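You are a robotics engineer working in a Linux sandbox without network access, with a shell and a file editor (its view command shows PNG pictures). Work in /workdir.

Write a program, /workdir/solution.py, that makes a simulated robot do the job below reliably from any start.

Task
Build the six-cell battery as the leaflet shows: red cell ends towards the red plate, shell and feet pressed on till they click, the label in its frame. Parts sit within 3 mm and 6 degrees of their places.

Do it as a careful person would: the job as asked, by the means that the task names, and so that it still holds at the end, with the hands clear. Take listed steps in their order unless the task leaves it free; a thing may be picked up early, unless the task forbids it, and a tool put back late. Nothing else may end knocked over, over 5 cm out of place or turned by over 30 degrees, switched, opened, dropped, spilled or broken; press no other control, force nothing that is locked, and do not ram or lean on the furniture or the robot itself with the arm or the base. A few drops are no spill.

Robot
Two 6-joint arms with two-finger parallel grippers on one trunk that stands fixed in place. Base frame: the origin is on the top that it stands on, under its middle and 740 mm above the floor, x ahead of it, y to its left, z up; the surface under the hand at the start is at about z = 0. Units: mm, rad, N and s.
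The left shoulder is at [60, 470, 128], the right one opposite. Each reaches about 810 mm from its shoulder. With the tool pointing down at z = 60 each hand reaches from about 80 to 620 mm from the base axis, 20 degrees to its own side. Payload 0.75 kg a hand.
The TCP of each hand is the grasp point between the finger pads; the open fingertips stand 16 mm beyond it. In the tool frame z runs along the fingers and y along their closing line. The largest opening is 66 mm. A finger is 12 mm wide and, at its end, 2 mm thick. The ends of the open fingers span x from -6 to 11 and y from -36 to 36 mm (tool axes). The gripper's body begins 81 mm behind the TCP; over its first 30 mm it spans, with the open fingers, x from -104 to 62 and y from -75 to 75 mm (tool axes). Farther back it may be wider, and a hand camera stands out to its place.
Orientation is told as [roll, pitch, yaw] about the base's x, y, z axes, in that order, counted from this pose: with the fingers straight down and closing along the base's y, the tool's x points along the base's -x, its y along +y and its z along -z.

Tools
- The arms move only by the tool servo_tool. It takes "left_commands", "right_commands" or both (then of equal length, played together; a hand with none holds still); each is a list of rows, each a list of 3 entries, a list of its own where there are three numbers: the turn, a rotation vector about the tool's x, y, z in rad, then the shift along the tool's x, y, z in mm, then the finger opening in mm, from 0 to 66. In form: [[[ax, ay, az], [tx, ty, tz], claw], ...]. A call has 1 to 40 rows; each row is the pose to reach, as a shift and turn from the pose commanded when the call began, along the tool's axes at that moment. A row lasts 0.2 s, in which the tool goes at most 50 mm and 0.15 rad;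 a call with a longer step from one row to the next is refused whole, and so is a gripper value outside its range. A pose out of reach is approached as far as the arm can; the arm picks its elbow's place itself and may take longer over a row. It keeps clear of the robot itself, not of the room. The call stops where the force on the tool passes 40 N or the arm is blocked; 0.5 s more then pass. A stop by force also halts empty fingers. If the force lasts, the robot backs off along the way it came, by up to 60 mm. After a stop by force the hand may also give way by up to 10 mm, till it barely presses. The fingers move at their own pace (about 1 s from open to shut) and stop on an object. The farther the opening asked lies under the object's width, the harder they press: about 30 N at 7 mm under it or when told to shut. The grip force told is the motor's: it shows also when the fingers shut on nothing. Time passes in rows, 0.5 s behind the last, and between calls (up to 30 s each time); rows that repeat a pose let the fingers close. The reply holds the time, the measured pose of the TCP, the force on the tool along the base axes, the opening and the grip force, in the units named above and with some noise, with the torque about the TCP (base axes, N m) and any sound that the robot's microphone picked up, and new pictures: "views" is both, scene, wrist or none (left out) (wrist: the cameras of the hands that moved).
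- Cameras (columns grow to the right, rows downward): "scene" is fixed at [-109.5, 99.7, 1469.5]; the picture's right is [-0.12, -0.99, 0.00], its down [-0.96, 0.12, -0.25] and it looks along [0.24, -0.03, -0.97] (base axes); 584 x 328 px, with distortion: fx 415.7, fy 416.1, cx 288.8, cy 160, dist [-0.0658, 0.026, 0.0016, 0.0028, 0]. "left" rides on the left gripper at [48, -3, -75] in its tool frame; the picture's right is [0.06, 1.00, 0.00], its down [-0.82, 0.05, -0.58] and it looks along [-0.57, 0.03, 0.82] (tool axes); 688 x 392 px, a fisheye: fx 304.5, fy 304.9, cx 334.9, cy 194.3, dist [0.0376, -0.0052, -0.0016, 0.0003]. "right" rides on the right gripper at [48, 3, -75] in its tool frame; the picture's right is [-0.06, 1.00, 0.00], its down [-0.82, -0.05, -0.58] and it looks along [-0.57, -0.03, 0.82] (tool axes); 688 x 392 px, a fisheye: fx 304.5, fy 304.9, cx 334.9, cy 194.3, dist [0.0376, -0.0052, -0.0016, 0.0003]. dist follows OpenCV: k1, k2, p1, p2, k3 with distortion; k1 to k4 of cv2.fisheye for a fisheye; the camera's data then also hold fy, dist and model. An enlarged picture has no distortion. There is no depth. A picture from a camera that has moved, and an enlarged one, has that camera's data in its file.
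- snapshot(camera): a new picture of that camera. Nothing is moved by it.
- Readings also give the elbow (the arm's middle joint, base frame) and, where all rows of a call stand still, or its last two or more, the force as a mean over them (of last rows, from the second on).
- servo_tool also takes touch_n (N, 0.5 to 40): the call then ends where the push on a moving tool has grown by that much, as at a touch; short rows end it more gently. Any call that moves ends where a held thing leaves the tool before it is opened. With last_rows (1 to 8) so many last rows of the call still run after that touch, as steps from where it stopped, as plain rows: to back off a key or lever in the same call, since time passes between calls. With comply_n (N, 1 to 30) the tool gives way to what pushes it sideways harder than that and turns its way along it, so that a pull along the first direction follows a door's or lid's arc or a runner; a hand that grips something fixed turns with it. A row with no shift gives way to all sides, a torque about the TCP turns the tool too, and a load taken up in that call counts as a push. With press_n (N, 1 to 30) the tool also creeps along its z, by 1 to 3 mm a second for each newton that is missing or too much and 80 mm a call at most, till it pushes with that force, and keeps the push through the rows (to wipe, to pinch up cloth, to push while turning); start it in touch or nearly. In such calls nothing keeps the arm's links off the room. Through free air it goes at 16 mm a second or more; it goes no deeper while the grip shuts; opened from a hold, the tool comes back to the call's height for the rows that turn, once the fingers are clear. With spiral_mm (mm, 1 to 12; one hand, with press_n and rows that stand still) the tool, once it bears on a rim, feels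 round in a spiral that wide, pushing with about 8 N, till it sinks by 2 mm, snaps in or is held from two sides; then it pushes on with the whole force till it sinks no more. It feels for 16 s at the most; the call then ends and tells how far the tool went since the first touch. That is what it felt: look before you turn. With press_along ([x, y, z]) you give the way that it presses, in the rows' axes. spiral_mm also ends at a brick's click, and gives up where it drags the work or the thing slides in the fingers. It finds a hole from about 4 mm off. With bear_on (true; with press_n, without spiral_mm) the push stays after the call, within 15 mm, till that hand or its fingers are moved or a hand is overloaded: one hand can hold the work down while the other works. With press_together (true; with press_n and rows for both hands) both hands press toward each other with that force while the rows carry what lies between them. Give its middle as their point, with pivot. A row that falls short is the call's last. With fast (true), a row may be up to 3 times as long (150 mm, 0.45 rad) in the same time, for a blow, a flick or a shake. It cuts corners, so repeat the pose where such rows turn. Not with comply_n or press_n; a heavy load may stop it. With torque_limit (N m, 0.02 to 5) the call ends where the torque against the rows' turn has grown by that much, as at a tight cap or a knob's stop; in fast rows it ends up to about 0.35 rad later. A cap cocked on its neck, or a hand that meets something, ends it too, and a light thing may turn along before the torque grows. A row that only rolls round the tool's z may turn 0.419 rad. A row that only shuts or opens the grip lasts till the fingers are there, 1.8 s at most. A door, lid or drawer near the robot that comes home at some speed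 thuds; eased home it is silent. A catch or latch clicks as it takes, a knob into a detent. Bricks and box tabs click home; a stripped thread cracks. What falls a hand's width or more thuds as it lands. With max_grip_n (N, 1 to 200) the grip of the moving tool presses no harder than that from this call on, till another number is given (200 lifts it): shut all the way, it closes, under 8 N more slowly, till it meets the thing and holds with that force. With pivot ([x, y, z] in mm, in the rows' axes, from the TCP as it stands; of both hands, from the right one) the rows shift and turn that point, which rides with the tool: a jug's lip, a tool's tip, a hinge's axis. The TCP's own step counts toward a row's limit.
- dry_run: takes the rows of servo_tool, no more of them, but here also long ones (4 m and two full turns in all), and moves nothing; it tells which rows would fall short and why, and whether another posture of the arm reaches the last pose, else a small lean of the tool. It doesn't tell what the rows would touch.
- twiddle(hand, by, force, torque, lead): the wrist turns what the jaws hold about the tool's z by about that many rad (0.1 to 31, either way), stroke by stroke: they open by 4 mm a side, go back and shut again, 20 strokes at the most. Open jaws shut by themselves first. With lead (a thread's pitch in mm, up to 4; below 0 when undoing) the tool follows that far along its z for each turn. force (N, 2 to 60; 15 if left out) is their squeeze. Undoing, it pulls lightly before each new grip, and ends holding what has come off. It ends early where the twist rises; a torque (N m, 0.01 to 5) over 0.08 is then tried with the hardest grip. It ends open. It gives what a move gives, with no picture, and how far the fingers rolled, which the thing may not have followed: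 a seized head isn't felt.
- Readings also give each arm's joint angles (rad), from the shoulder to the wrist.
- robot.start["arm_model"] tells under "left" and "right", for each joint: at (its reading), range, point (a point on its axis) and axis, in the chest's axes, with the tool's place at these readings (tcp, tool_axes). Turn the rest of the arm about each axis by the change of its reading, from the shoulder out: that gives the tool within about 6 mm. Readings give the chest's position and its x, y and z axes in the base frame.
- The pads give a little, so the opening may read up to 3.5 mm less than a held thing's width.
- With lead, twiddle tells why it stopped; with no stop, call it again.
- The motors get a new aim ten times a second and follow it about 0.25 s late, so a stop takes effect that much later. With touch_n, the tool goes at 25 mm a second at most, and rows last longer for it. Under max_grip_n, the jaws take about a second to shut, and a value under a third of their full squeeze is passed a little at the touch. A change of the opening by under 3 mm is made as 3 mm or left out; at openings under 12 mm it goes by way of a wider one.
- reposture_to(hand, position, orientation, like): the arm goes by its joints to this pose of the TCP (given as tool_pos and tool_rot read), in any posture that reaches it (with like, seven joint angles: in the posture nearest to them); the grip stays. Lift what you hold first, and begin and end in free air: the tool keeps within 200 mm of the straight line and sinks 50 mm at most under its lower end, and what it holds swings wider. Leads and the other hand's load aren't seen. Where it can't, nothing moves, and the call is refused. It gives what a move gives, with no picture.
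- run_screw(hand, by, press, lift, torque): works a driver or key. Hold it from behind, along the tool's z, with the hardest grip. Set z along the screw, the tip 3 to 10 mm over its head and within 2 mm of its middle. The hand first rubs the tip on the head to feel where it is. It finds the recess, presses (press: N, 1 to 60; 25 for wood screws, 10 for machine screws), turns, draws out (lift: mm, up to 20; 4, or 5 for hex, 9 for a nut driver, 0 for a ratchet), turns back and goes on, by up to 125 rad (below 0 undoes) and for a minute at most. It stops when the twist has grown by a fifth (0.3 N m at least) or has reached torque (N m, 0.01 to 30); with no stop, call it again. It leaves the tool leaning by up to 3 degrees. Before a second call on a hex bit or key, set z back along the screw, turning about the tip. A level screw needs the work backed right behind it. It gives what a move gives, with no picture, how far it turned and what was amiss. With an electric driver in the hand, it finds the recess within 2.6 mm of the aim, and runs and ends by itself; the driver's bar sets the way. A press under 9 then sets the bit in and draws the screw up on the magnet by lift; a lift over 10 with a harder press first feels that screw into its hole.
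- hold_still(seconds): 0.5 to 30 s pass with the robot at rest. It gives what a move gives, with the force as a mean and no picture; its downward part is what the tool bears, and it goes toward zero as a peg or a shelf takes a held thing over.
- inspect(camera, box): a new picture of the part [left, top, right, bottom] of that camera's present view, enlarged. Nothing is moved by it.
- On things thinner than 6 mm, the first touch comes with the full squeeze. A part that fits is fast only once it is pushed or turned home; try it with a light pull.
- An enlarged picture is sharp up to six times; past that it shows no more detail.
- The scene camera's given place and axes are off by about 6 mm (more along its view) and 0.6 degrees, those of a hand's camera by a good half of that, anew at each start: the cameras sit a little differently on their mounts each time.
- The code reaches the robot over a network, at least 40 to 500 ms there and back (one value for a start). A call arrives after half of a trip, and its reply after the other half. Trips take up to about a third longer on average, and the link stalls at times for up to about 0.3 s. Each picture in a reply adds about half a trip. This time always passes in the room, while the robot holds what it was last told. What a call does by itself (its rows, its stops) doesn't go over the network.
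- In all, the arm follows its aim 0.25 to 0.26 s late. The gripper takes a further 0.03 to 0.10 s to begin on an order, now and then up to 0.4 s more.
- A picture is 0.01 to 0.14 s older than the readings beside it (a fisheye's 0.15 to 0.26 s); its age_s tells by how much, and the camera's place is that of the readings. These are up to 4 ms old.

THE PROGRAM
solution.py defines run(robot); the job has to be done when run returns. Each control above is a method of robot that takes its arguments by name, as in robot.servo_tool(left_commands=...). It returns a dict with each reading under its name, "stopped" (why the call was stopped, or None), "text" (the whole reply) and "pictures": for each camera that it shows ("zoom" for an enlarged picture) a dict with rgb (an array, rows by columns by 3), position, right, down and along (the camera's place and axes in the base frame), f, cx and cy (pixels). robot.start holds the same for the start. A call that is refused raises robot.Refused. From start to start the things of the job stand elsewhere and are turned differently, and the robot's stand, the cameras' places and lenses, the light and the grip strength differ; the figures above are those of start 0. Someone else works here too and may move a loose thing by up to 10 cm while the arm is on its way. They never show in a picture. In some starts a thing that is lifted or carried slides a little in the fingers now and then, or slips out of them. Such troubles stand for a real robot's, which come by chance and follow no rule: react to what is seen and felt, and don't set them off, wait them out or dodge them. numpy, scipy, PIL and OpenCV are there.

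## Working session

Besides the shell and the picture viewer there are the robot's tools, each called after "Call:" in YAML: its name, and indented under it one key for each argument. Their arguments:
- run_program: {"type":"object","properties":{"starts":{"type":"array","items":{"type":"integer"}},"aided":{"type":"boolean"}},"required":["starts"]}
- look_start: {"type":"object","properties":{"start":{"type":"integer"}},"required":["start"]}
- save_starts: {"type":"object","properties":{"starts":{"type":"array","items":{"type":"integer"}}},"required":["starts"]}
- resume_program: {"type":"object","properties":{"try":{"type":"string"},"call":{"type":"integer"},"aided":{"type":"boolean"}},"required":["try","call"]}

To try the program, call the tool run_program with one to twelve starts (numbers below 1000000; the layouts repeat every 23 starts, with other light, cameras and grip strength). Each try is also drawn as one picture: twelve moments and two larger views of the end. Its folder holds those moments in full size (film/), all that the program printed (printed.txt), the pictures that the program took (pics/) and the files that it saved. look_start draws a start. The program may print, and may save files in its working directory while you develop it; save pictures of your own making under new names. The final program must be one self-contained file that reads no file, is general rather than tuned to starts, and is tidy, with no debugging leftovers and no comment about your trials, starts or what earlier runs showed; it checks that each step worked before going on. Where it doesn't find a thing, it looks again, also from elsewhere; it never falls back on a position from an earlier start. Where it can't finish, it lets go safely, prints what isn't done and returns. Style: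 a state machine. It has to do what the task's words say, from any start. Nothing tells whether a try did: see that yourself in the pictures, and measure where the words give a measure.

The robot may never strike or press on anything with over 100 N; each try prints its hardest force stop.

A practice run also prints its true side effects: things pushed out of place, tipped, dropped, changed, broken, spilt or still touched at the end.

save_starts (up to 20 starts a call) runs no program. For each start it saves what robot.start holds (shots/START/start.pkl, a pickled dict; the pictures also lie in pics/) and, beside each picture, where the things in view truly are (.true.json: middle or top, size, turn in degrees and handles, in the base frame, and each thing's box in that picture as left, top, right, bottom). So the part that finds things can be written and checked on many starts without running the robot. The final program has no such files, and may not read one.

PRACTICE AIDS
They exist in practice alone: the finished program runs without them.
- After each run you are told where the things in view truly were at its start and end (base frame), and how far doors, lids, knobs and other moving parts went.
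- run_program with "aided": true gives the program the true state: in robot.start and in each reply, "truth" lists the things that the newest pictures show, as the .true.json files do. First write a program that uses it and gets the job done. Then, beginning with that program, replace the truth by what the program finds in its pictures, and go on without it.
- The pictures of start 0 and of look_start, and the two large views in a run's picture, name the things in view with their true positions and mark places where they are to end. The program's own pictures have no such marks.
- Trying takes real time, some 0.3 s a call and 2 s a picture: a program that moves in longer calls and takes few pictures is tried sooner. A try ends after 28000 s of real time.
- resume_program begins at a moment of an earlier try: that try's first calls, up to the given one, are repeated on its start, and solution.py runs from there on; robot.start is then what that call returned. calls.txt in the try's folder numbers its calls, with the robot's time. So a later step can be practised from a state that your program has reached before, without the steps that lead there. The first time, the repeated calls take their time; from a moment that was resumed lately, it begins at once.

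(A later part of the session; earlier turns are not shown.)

```bash
cd /workdir && ls && ls dev && wc -l solution.py dev/src/* && cp -r dev/src dev/src_v046 && cat dev/build.sh
```

```text
__pycache__
dev
pics
runs
shots
solution.py
start0
base0.py
build.sh
cam0.py
dv.py
e1.py
e2.py
e3.py
e4.py
e5.py
exp
kin0.py
layouts.pkl
lib.py
mont.py
rep.py
solution_v041.py
solution_v043.py
solution_v045.py
src
src_v023
src_v024
src_v027
src_v034
src_v037
src_v038
src_v040
src_v041
src_v043
src_v045
sub.py
sv.py
t1.py
t10.py
t100.py
t101.py
t102.py
t103.py
t11.py
t12.py
t13.py
t14.py
t15.py
t16.py
t17.py
t18.py
t19.py
t2.py
t20.py
t21.py
t22.py
t23.py
t24.py
t25.py
t3.py
t30.py
t31.py
t32.py
t33.py
t34.py
t35.py
t36.py
t37.py
t38.py
t39.py
t4.py
t40.py
t41.py
t5.py
t50.py
t51.py
t52.py
t53.py
t54.py
t55.py
t6.py
t60.py
t61.py
t62.py
t63.py
t64.py
t65.py
t66.py
t67.py
t68.py
t69.py
t7.py
t70.py
t71.py
t72.py
t73.py
t8.py
t80.py
t81.py
t82.py
t83.py
t84.py
t85.py
t86.py
t87.py
t88.py
t89.py
t9.py
t90.py
t91.py
t92.py
t93.py
t94.py
t95.py
t96.py
t97.py
t98.py
t99.py
  2332 solution.py
   100 dev/src/10_geometry.py
   166 dev/src/15_pictures.py
   290 dev/src/20_arm.py
   164 dev/src/25_fit.py
   144 dev/src/30_jig.py
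   229 dev/src/35_parts.py
   210 dev/src/40_bench.py
   123 dev/src/45_plans.py
   276 dev/src/50_skills.py
   151 dev/src/55_label.py
   459 dev/src/60_job.py
  4644 total
#!/bin/bash
# build.sh            -> final program
# build.sh d [files] [RUNDIR:CALL[:state]] [-e 'python']  -> with debug harness
cd /workdir
python3 - "$@" <<'PY'
import sys,glob,pickle,base64
parts=[open(f).read().strip('\n') for f in sorted(glob.glob('dev/src/*.py'))]
lib='\n\n\n'.join(parts)+'\n'
open('dev/lib.py','w').write(lib)
args=sys.argv[1:]
if args:
    lib+='\n\n'+open('dev/exp/debug.py').read()
    args=args[1:]
    while args:
        f=args.pop(0)
        if f=='-e': lib+='\n'+args.pop(0)+'\n'
        elif ':' in f:
            run,call,*name=f.split(':'); g=open(glob.glob(f'runs/{run}*/ckpt.pkl')[0],'rb'); C=[]
            while True:
                try: C.append(pickle.load(g))
                except EOFError: break
            c=[c for c in C if c[0]==int(call) and (not name or c[1]==name[0])][0]; print('resume at',c[:3])
            lib+='\nRESUME = %r\n'%base64.b64encode(pickle.dumps(c)).decode()
        else: lib+='\n\n'+open(f).read()
open('solution.py','w').write(lib)
PY
python3 -m py_compile solution.py && wc -l solution.py
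```

```bash
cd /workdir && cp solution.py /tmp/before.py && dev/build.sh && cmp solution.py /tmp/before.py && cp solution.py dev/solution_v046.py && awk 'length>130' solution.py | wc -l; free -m
```

```text
2332 solution.py
0
               total        used        free      shared  buff/cache   available
Mem:            3984         353        3661          13         186        3630
Swap:              0           0           0
```

Call:
run_program:
  starts: [118,119,120,121,122,123,124,137]

```text
start 118: the program ran to its end; ended at 2022 s after 944 calls; force stops 0; side effects: none; picture: runs/046_start118/film.png
truly, at the start (base frame, mm): round cell middle [153.0, -24.0, 9.0], turned -9.0 degrees; round cell middle [433.0, 48.0, 9.0], turned 94.0 degrees; round cell middle [296.0, 96.0, 9.0], turned 12.0 degrees; round cell middle [67.0, 334.0, 9.0], turned 44.0 degrees; round cell middle [104.0, 94.0, 9.0], turned 4.0 degrees; round cell middle [131.0, 220.0, 9.0], turned -138.0 degrees; black contact plate middle [395.0, 268.0, 15.0], turned -78.0 degrees; white contact plate middle [374.0, 366.0, 15.0], turned -78.0 degrees; white contact plate middle [405.0, 219.0, 15.0], turned -78.0 degrees; red contact plate middle [384.0, 317.0, 15.0], turned -78.0 degrees; green protection board middle [281.0, -527.0, 13.0], turned -126.0 degrees; yellow connector middle [189.0, -162.0, 9.0], turned 71.0 degrees; rating label middle [413.0, -74.0, 75.0], turned -105.0 degrees; upper shell middle [409.0, -318.0, 16.0], turned -100.0 degrees; rubber foot middle [295.0, -238.0, 10.0], turned -91.0 degrees; rubber foot middle [250.0, -287.0, 10.0], turned 81.0 degrees
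truly, at the end (base frame, mm): round cell middle [281.0, -120.0, 19.0], turned -90.0 degrees; round cell middle [282.0, -50.0, 19.0], turned -90.0 degrees; round cell middle [259.0, 21.0, 19.0], turned -90.0 degrees; round cell middle [259.0, -121.0, 19.0], turned -90.0 degrees; round cell middle [282.0, 20.0, 19.0], turned -90.0 degrees; green protection board middle [296.0, -19.0, 19.0], turned -90.0 degrees; rating label middle [275.0, -50.0, 32.0], turned 0.0 degrees; upper shell middle [275.0, -50.0, 26.0], turned -90.0 degrees; rubber foot middle [275.0, 40.0, 36.0], turned 102.0 degrees; rubber foot middle [275.0, -140.0, 36.0], turned 106.0 degrees; parts board middle [338.0, -366.0, 6.0], turned -81.0 degrees; parts board middle [319.0, 278.0, 7.0], turned -78.0 degrees; leaflet middle [570.0, 264.0, 133.0], turned -90.0 degrees; label feeder middle [450.0, -83.0, 38.0], turned -105.0 degrees; lower shell middle [275.0, -50.0, 15.0], turned -90.0 degrees
Trouble: the cell is not where it was
The battery is built

start 119: the program ran to its end; ended at 2152 s after 973 calls; force stops 0; side effects: none; picture: runs/046_start119/film.png
truly, at the start (base frame, mm): round cell middle [360.0, 476.0, 9.0], turned 8.0 degrees; round cell middle [437.0, 416.0, 9.0], turned -53.0 degrees; round cell middle [264.0, 416.0, 14.0], turned -108.0 degrees; round cell middle [179.0, 172.0, 15.0], turned -177.0 degrees; round cell middle [350.0, 161.0, 14.0], turned 82.0 degrees; round cell middle [114.0, 12.0, 9.0], turned 111.0 degrees; black contact plate middle [369.0, 264.0, 15.0], turned -90.0 degrees; white contact plate middle [370.0, 364.0, 15.0], turned -90.0 degrees; white contact plate middle [368.0, 214.0, 15.0], turned -90.0 degrees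; red contact plate middle [369.0, 314.0, 15.0], turned -90.0 degrees; green protection board middle [208.0, -288.0, 9.0], turned 78.0 degrees; yellow connector middle [338.0, -417.0, 15.0], turned -164.0 degrees; rating label middle [413.0, 6.0, 75.0], turned -97.0 degrees; upper shell middle [471.0, -244.0, 16.0], turned -96.0 degrees; rubber foot middle [138.0, -53.0, 4.0], turned -11.0 degrees; lower shell middle [275.0, 0.0, 15.0], turned -90.0 degrees
truly, at the end (base frame, mm): round cell middle [259.0, 71.0, 19.0], turned -90.0 degrees; round cell middle [259.0, -69.0, 19.0], turned -90.0 degrees; round cell middle [281.0, -70.0, 19.0], turned -90.0 degrees; rating label middle [275.0, 0.0, 32.0], turned -180.0 degrees; upper shell middle [275.0, 1.0, 26.0], turned -90.0 degrees; rubber foot middle [275.0, -89.0, 36.0], turned -66.0 degrees; rubber foot middle [275.0, 91.0, 36.0], turned -25.0 degrees; parts board middle [297.0, 290.0, 7.0], turned -90.0 degrees; parts board middle [417.0, -307.0, 6.0], turned -96.0 degrees; leaflet middle [584.0, 300.0, 133.0], turned -90.0 degrees; lower shell middle [275.0, 1.0, 15.0], turned -90.0 degrees
Trouble: stopped in row 6 (left hand): the held thing left the tool; the commanded pose is now the measured one
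The battery is built

start 120: the program ran to its end; ended at 1771 s after 939 calls; force stops 0; side effects: none; picture: runs/046_start120/film.png
truly, at the start (base frame, mm): round cell middle [391.0, 330.0, 9.0], turned 52.0 degrees; round cell middle [109.0, 151.0, 9.0], turned 163.0 degrees; round cell middle [224.0, 225.0, 15.0], turned -23.0 degrees; round cell middle [288.0, 360.0, 9.0], turned -33.0 degrees; round cell middle [374.0, -52.0, 9.0], turned 116.0 degrees; round cell middle [460.0, 198.0, 9.0], turned 48.0 degrees; black contact plate middle [370.0, 131.0, 15.0], turned -95.0 degrees; white contact plate middle [379.0, 231.0, 15.0], turned -95.0 degrees; white contact plate middle [366.0, 82.0, 15.0], turned -95.0 degrees; red contact plate middle [375.0, 181.0, 15.0], turned -95.0 degrees; green protection board middle [213.0, -330.0, 12.0], turned -31.0 degrees; yellow connector middle [344.0, -308.0, 15.0], turned 154.0 degrees; rating label middle [467.0, -143.0, 75.0], turned -87.0 degrees; upper shell middle [438.0, -421.0, 16.0], turned 65.0 degrees; rubber foot middle [393.0, -185.0, 4.0], turned -38.0 degrees; rubber foot middle [193.0, -590.0, 4.0], turned 37.0 degrees
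truly, at the end (base frame, mm): round cell middle [260.0, -171.0, 19.0], turned -90.0 degrees; round cell middle [283.0, -170.0, 19.0], turned -90.0 degrees; white contact plate middle [271.0, -135.0, 19.0], turned 90.0 degrees; green protection board middle [297.0, -70.0, 19.0], turned -90.0 degrees; yellow connector middle [298.0, -169.0, 19.0], turned -90.0 degrees; rating label middle [276.0, -100.0, 32.0], turned 0.0 degrees; upper shell middle [275.0, -100.0, 26.0], turned 90.0 degrees; rubber foot middle [275.0, -10.0, 36.0], turned -7.0 degrees; rubber foot middle [275.0, -190.0, 36.0], turned 135.0 degrees; parts board middle [364.0, -395.0, 6.0], turned -102.0 degrees; parts board middle [301.0, 163.0, 7.0], turned -95.0 degrees; lower shell middle [275.0, -100.0, 15.0], turned -90.0 degrees; leaflet middle [584.0, 200.0, 133.0], turned -90.0 degrees; label feeder middle [505.0, -141.0, 38.0], turned -87.0 degrees
The battery is built

start 121: the program ran to its end; ended at 2037 s after 1030 calls; force stops 0; side effects: none; picture: runs/046_start121/film.png
truly, at the start (base frame, mm): round cell middle [172.0, -87.0, 9.0], turned 138.0 degrees; round cell middle [133.0, -6.0, 9.0], turned -138.0 degrees; round cell middle [353.0, 368.0, 12.0], turned 116.0 degrees; round cell middle [464.0, 322.0, 9.0], turned 59.0 degrees; round cell middle [-16.0, 122.0, 9.0], turned 127.0 degrees; round cell middle [159.0, 73.0, 9.0], turned 76.0 degrees; black contact plate middle [387.0, 201.0, 15.0], turned -87.0 degrees; white contact plate middle [382.0, 301.0, 15.0], turned -87.0 degrees; white contact plate middle [390.0, 151.0, 15.0], turned -87.0 degrees; red contact plate middle [384.0, 251.0, 15.0], turned -87.0 degrees; green protection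 board middle [474.0, -473.0, 3.0], turned -104.0 degrees; yellow connector middle [147.0, -257.0, 9.0], turned 173.0 degrees; rating label middle [375.0, -129.0, 75.0], turned -95.0 degrees; upper shell middle [453.0, -356.0, 16.0], turned 178.0 degrees; rubber foot middle [120.0, -349.0, 4.0], turned -172.0 degrees; rubber foot middle [363.0, -254.0, 4.0], turned 7.0 degrees
truly, at the end (base frame, mm): round cell middle [281.0, -171.0, 19.0], turned -90.0 degrees; round cell middle [260.0, -172.0, 19.0], turned -90.0 degrees; round cell middle [258.0, -100.0, 19.0], turned -90.0 degrees; rating label middle [275.0, -101.0, 32.0], turned 0.0 degrees; upper shell middle [275.0, -100.0, 26.0], turned -90.0 degrees; rubber foot middle [275.0, -190.0, 36.0], turned -170.0 degrees; rubber foot middle [275.0, -10.0, 36.0], turned 26.0 degrees; parts board middle [338.0, -430.0, 6.0], turned -92.0 degrees; parts board middle [314.0, 222.0, 7.0], turned -87.0 degrees; label feeder middle [413.0, -132.0, 38.0], turned -95.0 degrees; lower shell middle [275.0, -100.0, 15.0], turned -90.0 degrees; leaflet middle [584.0, 200.0, 133.0], turned -90.0 degrees
The battery is built

start 122: the program ran to its end; ended at 2141 s after 970 calls; force stops 0; side effects: none; picture: runs/046_start122/film.png
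truly, at the start (base frame, mm): round cell middle [93.0, 90.0, 9.0], turned 114.0 degrees; round cell middle [257.0, 461.0, 9.0], turned 5.0 degrees; round cell middle [58.0, 168.0, 9.0], turned -15.0 degrees; round cell middle [175.0, 17.0, 9.0], turned 108.0 degrees; round cell middle [364.0, 107.0, 9.0], turned -28.0 degrees; round cell middle [96.0, 227.0, 9.0], turned -156.0 degrees; black contact plate middle [377.0, 265.0, 15.0], turned -90.0 degrees; white contact plate middle [377.0, 365.0, 15.0], turned -90.0 degrees; white contact plate middle [377.0, 215.0, 15.0], turned -90.0 degrees; red contact plate middle [377.0, 315.0, 15.0], turned -90.0 degrees; green protection board middle [317.0, -173.0, 7.0], turned -32.0 degrees; yellow connector middle [151.0, -298.0, 9.0], turned -107.0 degrees; rating label middle [374.0, 8.0, 75.0], turned -91.0 degrees; upper shell middle [498.0, -280.0, 16.0], turned 53.0 degrees; rubber foot middle [155.0, -172.0, 4.0], turned -18.0 degrees; rubber foot middle [149.0, -58.0, 4.0], turned -68.0 degrees
truly, at the end (base frame, mm): round cell middle [259.0, -70.0, 19.0], turned -90.0 degrees; round cell middle [258.0, -1.0, 19.0], turned -90.0 degrees; round cell middle [281.0, -70.0, 19.0], turned -90.0 degrees; round cell middle [281.0, -1.0, 19.0], turned -90.0 degrees; round cell middle [259.0, 69.0, 19.0], turned -90.0 degrees; green protection board middle [296.0, 30.0, 19.0], turned 90.0 degrees; yellow connector middle [297.0, -71.0, 19.0], turned -90.0 degrees; rating label middle [275.0, -1.0, 32.0], turned 180.0 degrees; upper shell middle [274.0, 0.0, 26.0], turned -90.0 degrees; rubber foot middle [274.0, -90.0, 36.0], turned -48.0 degrees; rubber foot middle [275.0, 90.0, 36.0], turned -79.0 degrees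; parts board middle [305.0, 290.0, 7.0], turned -90.0 degrees; parts board middle [403.0, -318.0, 6.0], turned -89.0 degrees; leaflet middle [560.0, 365.0, 133.0], turned -94.0 degrees; lower shell middle [274.0, 0.0, 15.0], turned -90.0 degrees
The battery is built

start 123: the program ran to its end; ended at 1927 s after 972 calls; force stops 0; side effects: none; picture: runs/046_start123/film.png
truly, at the start (base frame, mm): round cell middle [264.0, 383.0, 13.0], turned 33.0 degrees; round cell middle [322.0, 84.0, 9.0], turned -66.0 degrees; round cell middle [115.0, 329.0, 9.0], turned -14.0 degrees; round cell middle [165.0, 150.0, 9.0], turned 101.0 degrees; round cell middle [91.0, 89.0, 9.0], turned -72.0 degrees; round cell middle [460.0, 208.0, 9.0], turned -76.0 degrees; black contact plate middle [382.0, 227.0, 15.0], turned -90.0 degrees; white contact plate middle [382.0, 327.0, 15.0], turned -90.0 degrees; white contact plate middle [382.0, 177.0, 15.0], turned -90.0 degrees; red contact plate middle [382.0, 277.0, 15.0], turned -90.0 degrees; green protection board middle [150.0, -117.0, 9.0], turned 174.0 degrees; yellow connector middle [466.0, -155.0, 9.0], turned 7.0 degrees; rating label middle [396.0, -53.0, 75.0], turned -100.0 degrees; upper shell middle [373.0, -468.0, 16.0], turned 49.0 degrees; rubber foot middle [156.0, -179.0, 4.0], turned -130.0 degrees; parts board middle [341.0, -360.0, 6.0], turned -89.0 degrees
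truly, at the end (base frame, mm): round cell middle [282.0, -120.0, 19.0], turned -90.0 degrees; green protection board middle [297.0, -19.0, 19.0], turned -90.0 degrees; rating label middle [275.0, -50.0, 32.0], turned 0.0 degrees; upper shell middle [275.0, -50.0, 26.0], turned 90.0 degrees; rubber foot middle [275.0, 40.0, 36.0], turned 178.0 degrees; rubber foot middle [275.0, -140.0, 36.0], turned -139.0 degrees; parts board middle [341.0, -360.0, 6.0], turned -89.0 degrees; parts board middle [310.0, 253.0, 7.0], turned -90.0 degrees; leaflet middle [573.0, 278.0, 133.0], turned -90.0 degrees; lower shell middle [275.0, -50.0, 15.0], turned -90.0 degrees; label feeder middle [433.0, -60.0, 38.0], turned -100.0 degrees
Trouble: the fingers missed the foot
The battery is built

start 124: the program ran to its end; ended at 1949 s after 1015 calls; force stops 0; side effects: none; picture: runs/046_start124/film.png
truly, at the start (base frame, mm): round cell middle [222.0, 367.0, 9.0], turned -171.0 degrees; round cell middle [220.0, 82.0, 15.0], turned -15.0 degrees; round cell middle [163.0, -59.0, 9.0], turned -180.0 degrees; round cell middle [178.0, -152.0, 9.0], turned -72.0 degrees; round cell middle [374.0, -16.0, 9.0], turned -56.0 degrees; round cell middle [110.0, 331.0, 9.0], turned 152.0 degrees; black contact plate middle [377.0, 165.0, 15.0], turned -90.0 degrees; white contact plate middle [377.0, 265.0, 15.0], turned -90.0 degrees; white contact plate middle [377.0, 115.0, 15.0], turned -90.0 degrees; red contact plate middle [377.0, 215.0, 15.0], turned -90.0 degrees; green protection board middle [137.0, -241.0, 9.0], turned -179.0 degrees; yellow connector middle [124.0, -362.0, 9.0], turned -12.0 degrees; rating label middle [464.0, -100.0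, 75.0], turned -99.0 degrees; upper shell middle [459.0, -390.0, 15.0], turned 6.0 degrees; rubber foot middle [455.0, -219.0, 4.0], turned 66.0 degrees; rubber foot middle [265.0, -388.0, 10.0], turned 95.0 degrees
truly, at the end (base frame, mm): round cell middle [260.0, -102.0, 19.0], turned -90.0 degrees; round cell middle [259.0, -172.0, 19.0], turned -90.0 degrees; round cell middle [281.0, -172.0, 19.0], turned -90.0 degrees; round cell middle [281.0, -101.0, 19.0], turned -90.0 degrees; green protection board middle [296.0, -71.0, 19.0], turned -90.0 degrees; yellow connector middle [297.0, -170.0, 19.0], turned -90.0 degrees; rating label middle [275.0, -100.0, 32.0], turned 0.0 degrees; upper shell middle [275.0, -100.0, 26.0], turned 90.0 degrees; rubber foot middle [275.0, -10.0, 36.0], turned 79.0 degrees; rubber foot middle [275.0, -190.0, 36.0], turned 122.0 degrees; parts board middle [311.0, -402.0, 6.0], turned -88.0 degrees; parts board middle [305.0, 191.0, 7.0], turned -90.0 degrees; lower shell middle [275.0, -100.0, 15.0], turned -90.0 degrees; leaflet middle [584.0, 200.0, 133.0], turned -90.0 degrees; label feeder middle [501.0, -106.0, 38.0], turned -99.0 degrees
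The battery is built

start 137: the program ran to its end; ended at 2043 s after 1005 calls; force stops 0; side effects: none; picture: runs/046_start137/film.png
truly, at the start (base frame, mm): round cell middle [143.0, 13.0, 9.0], turned 65.0 degrees; round cell middle [157.0, -69.0, 9.0], turned 152.0 degrees; round cell middle [461.0, 309.0, 9.0], turned -88.0 degrees; round cell middle [248.0, 361.0, 12.0], turned 42.0 degrees; round cell middle [415.0, -3.0, 9.0], turned -56.0 degrees; round cell middle [55.0, 102.0, 9.0], turned -9.0 degrees; black contact plate middle [384.0, 199.0, 15.0], turned -88.0 degrees; white contact plate middle [381.0, 299.0, 15.0], turned -88.0 degrees; white contact plate middle [385.0, 149.0, 15.0], turned -88.0 degrees; red contact plate middle [382.0, 249.0, 15.0], turned -88.0 degrees; green protection board middle [146.0, -179.0, 9.0], turned -170.0 degrees; yellow connector middle [328.0, -301.0, 15.0], turned -97.0 degrees; rating label middle [418.0, -111.0, 75.0], turned -90.0 degrees; upper shell middle [548.0, -361.0, 14.0], turned -138.0 degrees; rubber foot middle [128.0, -320.0, 4.0], turned -65.0 degrees; rubber foot middle [339.0, -148.0, 4.0], turned -57.0 degrees
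truly, at the end (base frame, mm): round cell middle [281.0, -101.0, 19.0], turned -90.0 degrees; round cell middle [281.0, -170.0, 19.0], turned -90.0 degrees; round cell middle [259.0, -100.0, 19.0], turned -90.0 degrees; green protection board middle [296.0, -70.0, 19.0], turned -90.0 degrees; yellow connector middle [297.0, -170.0, 19.0], turned -90.0 degrees; rating label middle [275.0, -101.0, 32.0], turned 0.0 degrees; upper shell middle [275.0, -100.0, 26.0], turned -90.0 degrees; rubber foot middle [275.0, -190.0, 36.0], turned -66.0 degrees; rubber foot middle [275.0, -10.0, 36.0], turned -14.0 degrees; parts board middle [357.0, -406.0, 6.0], turned -107.0 degrees; parts board middle [311.0, 223.0, 7.0], turned -88.0 degrees; lower shell middle [275.0, -100.0, 15.0], turned -90.0 degrees; leaflet middle [563.0, 190.0, 133.0], turned -93.0 degrees; label feeder middle [456.0, -111.0, 38.0], turned -90.0 degrees
The battery is built
```

View /workdir/runs/046_start122/film.png

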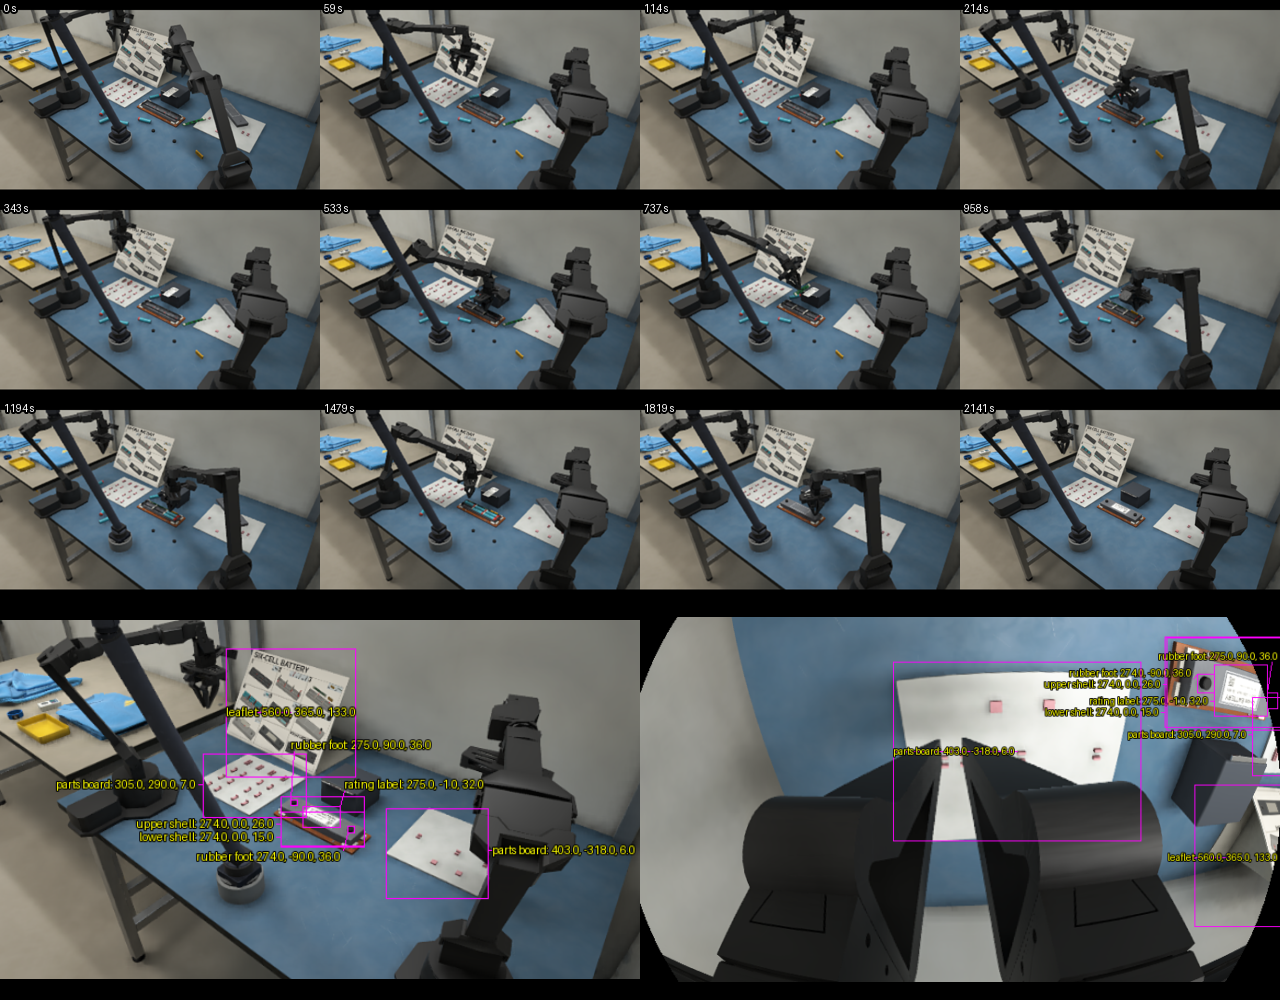

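```bash
cd /workdir; ls runs/046_start122 runs/046_start122/film; ls runs/046_start122/pics | wc -l; cat dev/src/35_parts.py
```

```text
runs/046_start122:
calls.txt
film
film.png
pics
printed.txt
solution.py

runs/046_start122/film:
00_0s.png
01_59s.png
02_114s.png
03_214s.png
04_343s.png
05_533s.png
06_737s.png
07_958s.png
08_1194s.png
09_1479s.png
10_1819s.png
11_2141s.png
294
# --------------------------------------------------------------------------- the parts
# Each part's frame lies in its middle, with x along it and z up as it sits in the battery.

def block_shape(half, details):
    """A box; details(y) gives the edges and spots of the face at y, and details(None) those of the top."""
    half = np.array(half, float)
    faces = {key: details(key) for key in (half[1], -half[1], None)}

    def shape(eye):
        sight = unit(eye * (0, 1, 1) + 1e-6)
        shown = [faces[np.sign(eye[1]) * half[1]]] if abs(sight[1]) > 0.2 else []
        shown += [faces[None]] if sight[2] > 0.2 or not shown else []
        spots = [(name, points, weight / len(shown)) for _, marks in shown for name, points, weight in marks]
        aside = np.array([0, sight[2], -sight[1]]) * (np.abs(sight[:0:-1]) @ half[1:] + 3)
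        beside = [way * aside + (share * half[0], 0, 0) for way in (1, -1) for share in (-0.9, 0, 0.9)]
        spots.append((spots[0][0], np.vstack([grid((-half[0] - 6, half[0] + 6), (0,), (0,)), beside]), -0.7))
        return np.vstack([box_edges(eye, half)] + [edges for edges, _ in shown]), spots
    return shape


def plate_shape(colour):
    along = (-18, -14, -10, -6, 6, 10, 14, 18)

    def details(y):
        if y is None:
            return np.vstack([segment((x, -2, 9), (x, 2, 9)) for x in (-3, 3)]), [(colour, grid(along, (0,), (9,)), 1.0)]
        edges = [panel(-16.3, 16.3, y, -5, 5)] + [segment((x, y, 5), (x, y, 9)) for x in (-3, 3)]
        return np.vstack(edges), [(colour, np.vstack([grid(along, (y,), (7,)), grid((-18.4, 18.4), (y,), (-4, 2))]), 1.0)]
    return block_shape((20.5, 2, 9), details)


def connector_details(y):
    bounds, between = grid((-13.5, 0, 13.5), (-0.6, 0.6), (0,)).sum(1), (-17, -11.2, -6.7, -2.2, 2.2, 6.7, 11.2, 17)
    if y is None:
        return np.vstack([segment((x, -3, 9), (x, 3, 9)) for x in bounds]), [('yellow', grid(between, (0,), (9,)), 1.0)]
    return np.vstack([segment((x, y, -1), (x, y, 9)) for x in bounds]), [('yellow', grid(between, (y,), (-5, 5)), 1.0)]


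def board_details(y):
    chips = [(-7, 7, -5.5, 3.5)] + [(way * left, way * right, low, high) for way in (1, -1) for left, right, low, high in
                                    ((47, 57, -7, 7), (34, 40, 2, 8), (17, 27, -6.5, 0.5))]
    if y is None:
        edges = [segment((x, side * 0.8, high), (x, side * 2.9, high))
                 for side in (1, -1) for *ends, _, high in chips for x in ends]
        return np.vstack(edges), [('green', grid(np.linspace(-58, 58, 12), (0,), (9,)), 1.0)]
    edges = [panel(left, right, np.sign(y) * 2.9, low, high) for left, right, low, high in chips]
    bare = np.vstack([grid((-31, -23, -12, 0, 12, 23, 31), (y,), (7.5,)), grid((-44, -31, -12, 12, 31, 44), (y,), (0,))])
    return np.vstack(edges), [('green', bare, 1.0)]


def cell_shape(eye):
    edges = [flanks(eye, -31, 26, 9), ring(eye, 25, 9), ring(eye, -32.3, 8.8, -1), ring(eye, 32, 8.8, 1)]
    sight = unit(eye * (0, 1, 1) + 1e-6)
    aside = np.cross((1, 0, 0), sight)

    def band(xs, across):
        return np.array([(x, 0, 0) + a * aside + np.sqrt(max(81 - a * a, 0)) * sight for x in xs for a in across])
    outside = np.vstack([band((-24, -8, 8), (-13, 13)), [(-42, 0, 0)]])
    return np.vstack(edges), [('teal', band(np.linspace(-21, 14, 6), (-6.5, 0, 6.5)), 0.35),
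                              ('teal', band((-29.5, 22.5), (-5, 0, 5)), 0.25),
                              ('red', band((27, 30), (-5, 0, 5)), 0.4), ('teal', outside, -0.5)]


def foot_shape(eye):
    swap = [2, 0, 1]
    back = [1, 2, 0, 4, 5, 3]
    rings = [ring(eye[swap], *circle) for circle in ((4, 6.8, 1), (2.7, 8, 1), (-4, 8, -1))]
    edges = np.vstack(rings + [flanks(eye[swap], -4, 2.7, 8)])[:, back]
    sight = unit(eye)
    aside = unit(np.cross(sight, (0.1, 0.2, 1)))
    circle = np.array([np.cos(a) * aside + np.sin(a) * np.cross(sight, aside) for a in np.arange(10) * np.pi / 5])
    return edges, [('dark', np.vstack([3.5 * circle, 6 * aside, -6 * aside]), 1.0), ('darker', 13 * circle, -1.0)]


def frame_shape(eye):
    """The label's frame on the upper shell."""
    return np.vstack([rectangle(48.2, 21.1, 0), rectangle(49.35, 22.25, 0)]), [('paler', rectangle(48.8, 21.7, 0)[:, :3], 1.0)]


def shell_shape(eye):
    lines = frame_shape(eye)[0] + (0, 0, 7.5, 0, 0, 0)
    inside = grid(np.linspace(-105, 105, 9), (-25.5, -10, 10, 25.5), (7.5,))
    outside = np.vstack([grid(np.linspace(-100, 100, 6), (-42, 42), (0,)), grid((-125, 125), (-15, 15), (0,))])
    return np.vstack([box_edges(eye, (111.9, 28.9, 7.4)), lines]), [('grey', inside, 1.0), ('grey', outside, -0.4)]


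def label_shape(eye):
    margin = np.vstack([grid((-42, 42), (-14, 0, 14), (0,)), grid(np.linspace(-30, 30, 5), (-17,), (0,))])
    dispenser = np.vstack([grid((0, 20, 40), (-45, -27, 27, 45), (0,)), grid((55, 75), (-30, 0, 30), (0,))])
    return rectangle(45, 19, 0), [('white', margin, 1.0), ('white', dispenser, -0.7), ('blue', dispenser, -0.7)]


def leaflet_shape(eye):
    return polygon(apply(LEAFLET_SHEET, [(0, -210, -148), (0, 210, -148), (0, 210, 148), (0, -210, 148)])), []


UPRIGHT = ((0, 0, 0),)
EITHER_WAY = UPRIGHT + ((0, 0, 2),)
UP_OR_FLAT = UPRIGHT + ((1, 0, 0), (-1, 0, 0))
LEAFLET_SHEET = pose(axes=rotation((0, 0.46, 0))) @ pose((0, 0, 148))


class Kind:
    """A sort of part."""

    def __init__(self, name, half, shape, colour, gaps, sure, rests=UP_OR_FLAT, spins=2, tips=2.5, shifts=(0, 8, -8),
                 squeeze=FULL_SQUEEZE, squash=2.5, entry=14.0, release=1.5, play=2.0, force=24.0):
        self.name, self.half, self.shape = name, np.array(half, float), shape
        self.colour, self.gaps = colour, gaps  # the colour that gives it away, and the width of gaps in that colour
        self.sure = sure  # the least score of a close picture that does show it
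        self.rests = [rotation(np.pi / 2 * np.array(rest)) for rest in rests]  # the ways it may lie
        self.spins = [flat_pose(0, 0, 0, 2 * np.pi * k / spins) for k in range(spins)]  # turns that leave it the same
        self.tips, self.shifts = tips, shifts  # the fingertips take it at this height, at one of these places along it
        self.squeeze, self.squash = squeeze, squash  # held well with that force, it reads at most this much too thin
        self.entry, self.release = entry, release  # it is lined up, and let go, this far over its seat
        self.play = play  # held up by less than this, it has entered its seat
        self.force = force  # the most that it is pressed with

    def height(self, axes):
        """How high its middle is when it lies like that on the bench."""
        return self.half[2] if self is CELL else np.abs(axes[2]) @ self.half

    def corners(self, frame):
        return apply(frame, grid((-1, 1), (-1, 1), (-1, 1)) * self.half)


BLACK_PLATE = Kind('black plate', (20.5, 2, 9), plate_shape('dark'), 'dark', 11, 0.8)
WHITE_PLATE = Kind('white plate', (20.5, 2, 9), plate_shape('cream'), 'cream', 12, 0.7)
RED_PLATE = Kind('red plate', (20.5, 2, 9), plate_shape('red'), 'red', 12, 0.8)
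BOARD = Kind('board', (60, 3, 9), block_shape((60, 0.8, 9), board_details), 'green', 15, 0.65,
             shifts=(0, 14, -14, 25, -25), squash=5.0)
CONNECTOR = Kind('connector', (20, 3, 9), block_shape((20, 3, 9), connector_details), 'yellow', 4, 0.8, play=5.0, force=32.0)
CELL = Kind('cell', (32.5, 9, 9), cell_shape, 'teal', 4, 0.86, EITHER_WAY, spins=1, tips=-3.0, shifts=(0, 7, -7, 14, -14),
            squash=2.0, entry=24.0, release=9.3, play=3.0)
SHELL = Kind('upper shell', (112, 29, 7.5), shell_shape, 'grey', 1, 0.8, UPRIGHT, tips=0.5, shifts=(0, 12, -12, 26, -26, 40, -40),
             squash=4.0, entry=15.0, release=1.0, play=4.0, force=36.0)
FOOT = Kind('foot', (8, 8, 4), foot_shape, 'dark', 4, 0.95, UPRIGHT, spins=12, tips=-2.0, shifts=(0,),
            squeeze=12.0, squash=5.5, entry=7.5, release=0.0, play=3.5, force=36.0)
LABEL = Kind('label', (45, 19, 0.1), label_shape, 'white', 1, 0.8, EITHER_WAY)
PLATES = (BLACK_PLATE, WHITE_PLATE, RED_PLATE)


def patches(view, kind, height):
    """Poses on a level plane where patches of a kind's colour suggest it; a patch that is too short may be either end."""
    mask = (view.colour(kind.colour) > 0.45).astype(np.uint8)
    scale = view.focal[0] / (view.height + 30 - height)
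    if kind in (SHELL, LABEL):
        mask = cv2.morphologyEx(mask, cv2.MORPH_CLOSE, disc(5 * scale))
        mask = cv2.morphologyEx(mask, cv2.MORPH_OPEN, disc(kind.half[1] * scale))
    count, labels = cv2.connectedComponents(cv2.dilate(mask, disc(kind.gaps * scale)))
    stride = 1 + len(rows) // 40000
    rows, columns = rows[::stride], columns[::stride]
    points = view.on_plane(np.c_[columns, rows], height)
    shown = view.sees(points) & (np.abs(points[:, :2] - (300, 0)) < (420, 760)).all(1)
    points, numbers = points[shown, :2].astype(np.float32), labels[rows, columns][shown]
    for number in np.flatnonzero(np.bincount(numbers, minlength=count) >= 8):
        middle, sides, angle = cv2.minAreaRect(points[numbers == number])
        lacking = 2 * kind.half[0] - max(sides)
        if -32 < lacking < kind.half[0] and min(sides) < 2 * kind.half[1:].max() + 32:
            patch = flat_pose(*middle, height, np.radians(angle) + (sides[1] > sides[0]) * np.pi / 2)
            for shift in (lacking / 2, -lacking / 2) if abs(lacking) > 22 else (0,):
                yield patch @ pose((shift, 0, 0))


def disc(size):
    size = 2 * int(size / 2) + 1
    return cv2.getStructuringElement(cv2.MORPH_ELLIPSE, (size, size))


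def spread_of(kind, shift):
    """How far a part's pose may be from a guess that is good to about that shift."""
    turn = shift / max(kind.half[0], 15)
    roll = {CELL: 0.003, FOOT: turn}.get(kind, min(0.02 * shift, shift / kind.half[1]))
    return shift, shift, shift, roll, turn, turn


def locate(view, kind, guess):
    """The best fit for a part that should be near a guess."""
    def near(place):
        return np.linalg.norm((place - guess[:3, 3])[..., :2], axis=-1) < 25 + kind.half[0] / 2
    support = guess[2, 3] - kind.height(guess[:3, :3])
    fits = find(view, kind, near, support if support > 10 else 3.0)
    best = max(fits + [Fit(kind.shape, [view], guess, spread_of(kind, 3.0)).run()], key=lambda fit: fit.score)
    if best.score < kind.sure + 0.1:
        return next((fit for fit in find_leaning(view, kind, near) if fit.score > best.score + 0.08), best)
    return best


def find_leaning(view, kind, wanted, count=400):
    """The best fit, in a list, for a thing that may have one end propped up, tried wherever the picture has its colour."""
    def plain(frames):
        facing = np.sum(unit(eye - frames[:, :3, 3]) * frames[:, :3, 2], 1)
        return view.sees(carried(frames, grid((-0.5, 0.5), (0,), (0,)) * kind.half)).all(1) & (facing > 0.4)
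    random, eye, guesses = np.random.default_rng(0), view.pose[:3, 3], []
    pixels = np.argwhere(view.colour(kind.colour)[::3, ::3] > 0.6)[:, ::-1] * 3
    places = view.on_plane(pixels, 10 + kind.half[0] / 4)
    pixels = pixels[view.sees(places) & wanted(places)]
    if kind not in (CELL, SHELL, FOOT) or not len(pixels):
        return []
    for tilt, yaw in product(range(-4, 4), range(12)):
        frames, angles = np.tile(np.eye(4), (count, 1, 1)), (random.random((count, 2)) + (tilt, yaw)) * (0.16, np.pi / 6)
        frames[:, :3, :3] = Rotation.from_euler('yz', angles).as_matrix()
        heights = random.uniform(0, 12, count) + np.abs(frames[:, 2, :3]) @ kind.half
        frames[:, :3, 3] = view.on_plane(random.choice(pixels, count), heights)
        frames = frames[plain(frames)]
        if len(frames):
            edges, spots = kind.shape(apply(inverse(frames[0]), eye))
            spots = [(name, points, weight / len(points)) for name, points, weight in spots]
            marks = np.array([1, 0.5]) @ match(view, edges, spots, frames, kind.half[1] / 5)
            guesses.append((marks.max(), frames[marks.argmax()]))
    fits = [Fit(kind.shape, [view], guess, spread_of(kind, 2.5 + kind.half[0] / 20)).run(960)
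            for _, guess in sorted(guesses, key=lambda guess: -guess[0])[:10]]
    fits = [fit for fit in fits if wanted(fit.pose[:3, 3]) and plain(fit.pose[None])
            and outline(kind.shape, view, fit.pose)[2] > 0.6]
    return sorted(fits, key=lambda fit: -fit.score)[:1]


def find(view, kind, wanted=lambda place: True, support=3.0):
    """Fits for the things of that kind which one picture shows."""
    found = []
    for patch in patches(view, kind, support + kind.half[2]):
        if wanted(patch[:3, 3]):
            size = max(kind.half[0], 15)
            spread = (3.5, 2.5 + size / 50, 2.5, 0.03, 2.5 / size, 3.5 / size)
            guesses = [pose((*patch[:2, 3], support + kind.height(rest)), patch[:3, :3] @ rest) for rest in kind.rests]
            found.append(max((Fit(kind.shape, [view], guess, spread, patch[:3, :3]).run(480, 2) for guess in guesses),
                             key=lambda fit: fit.score))
    return found
```

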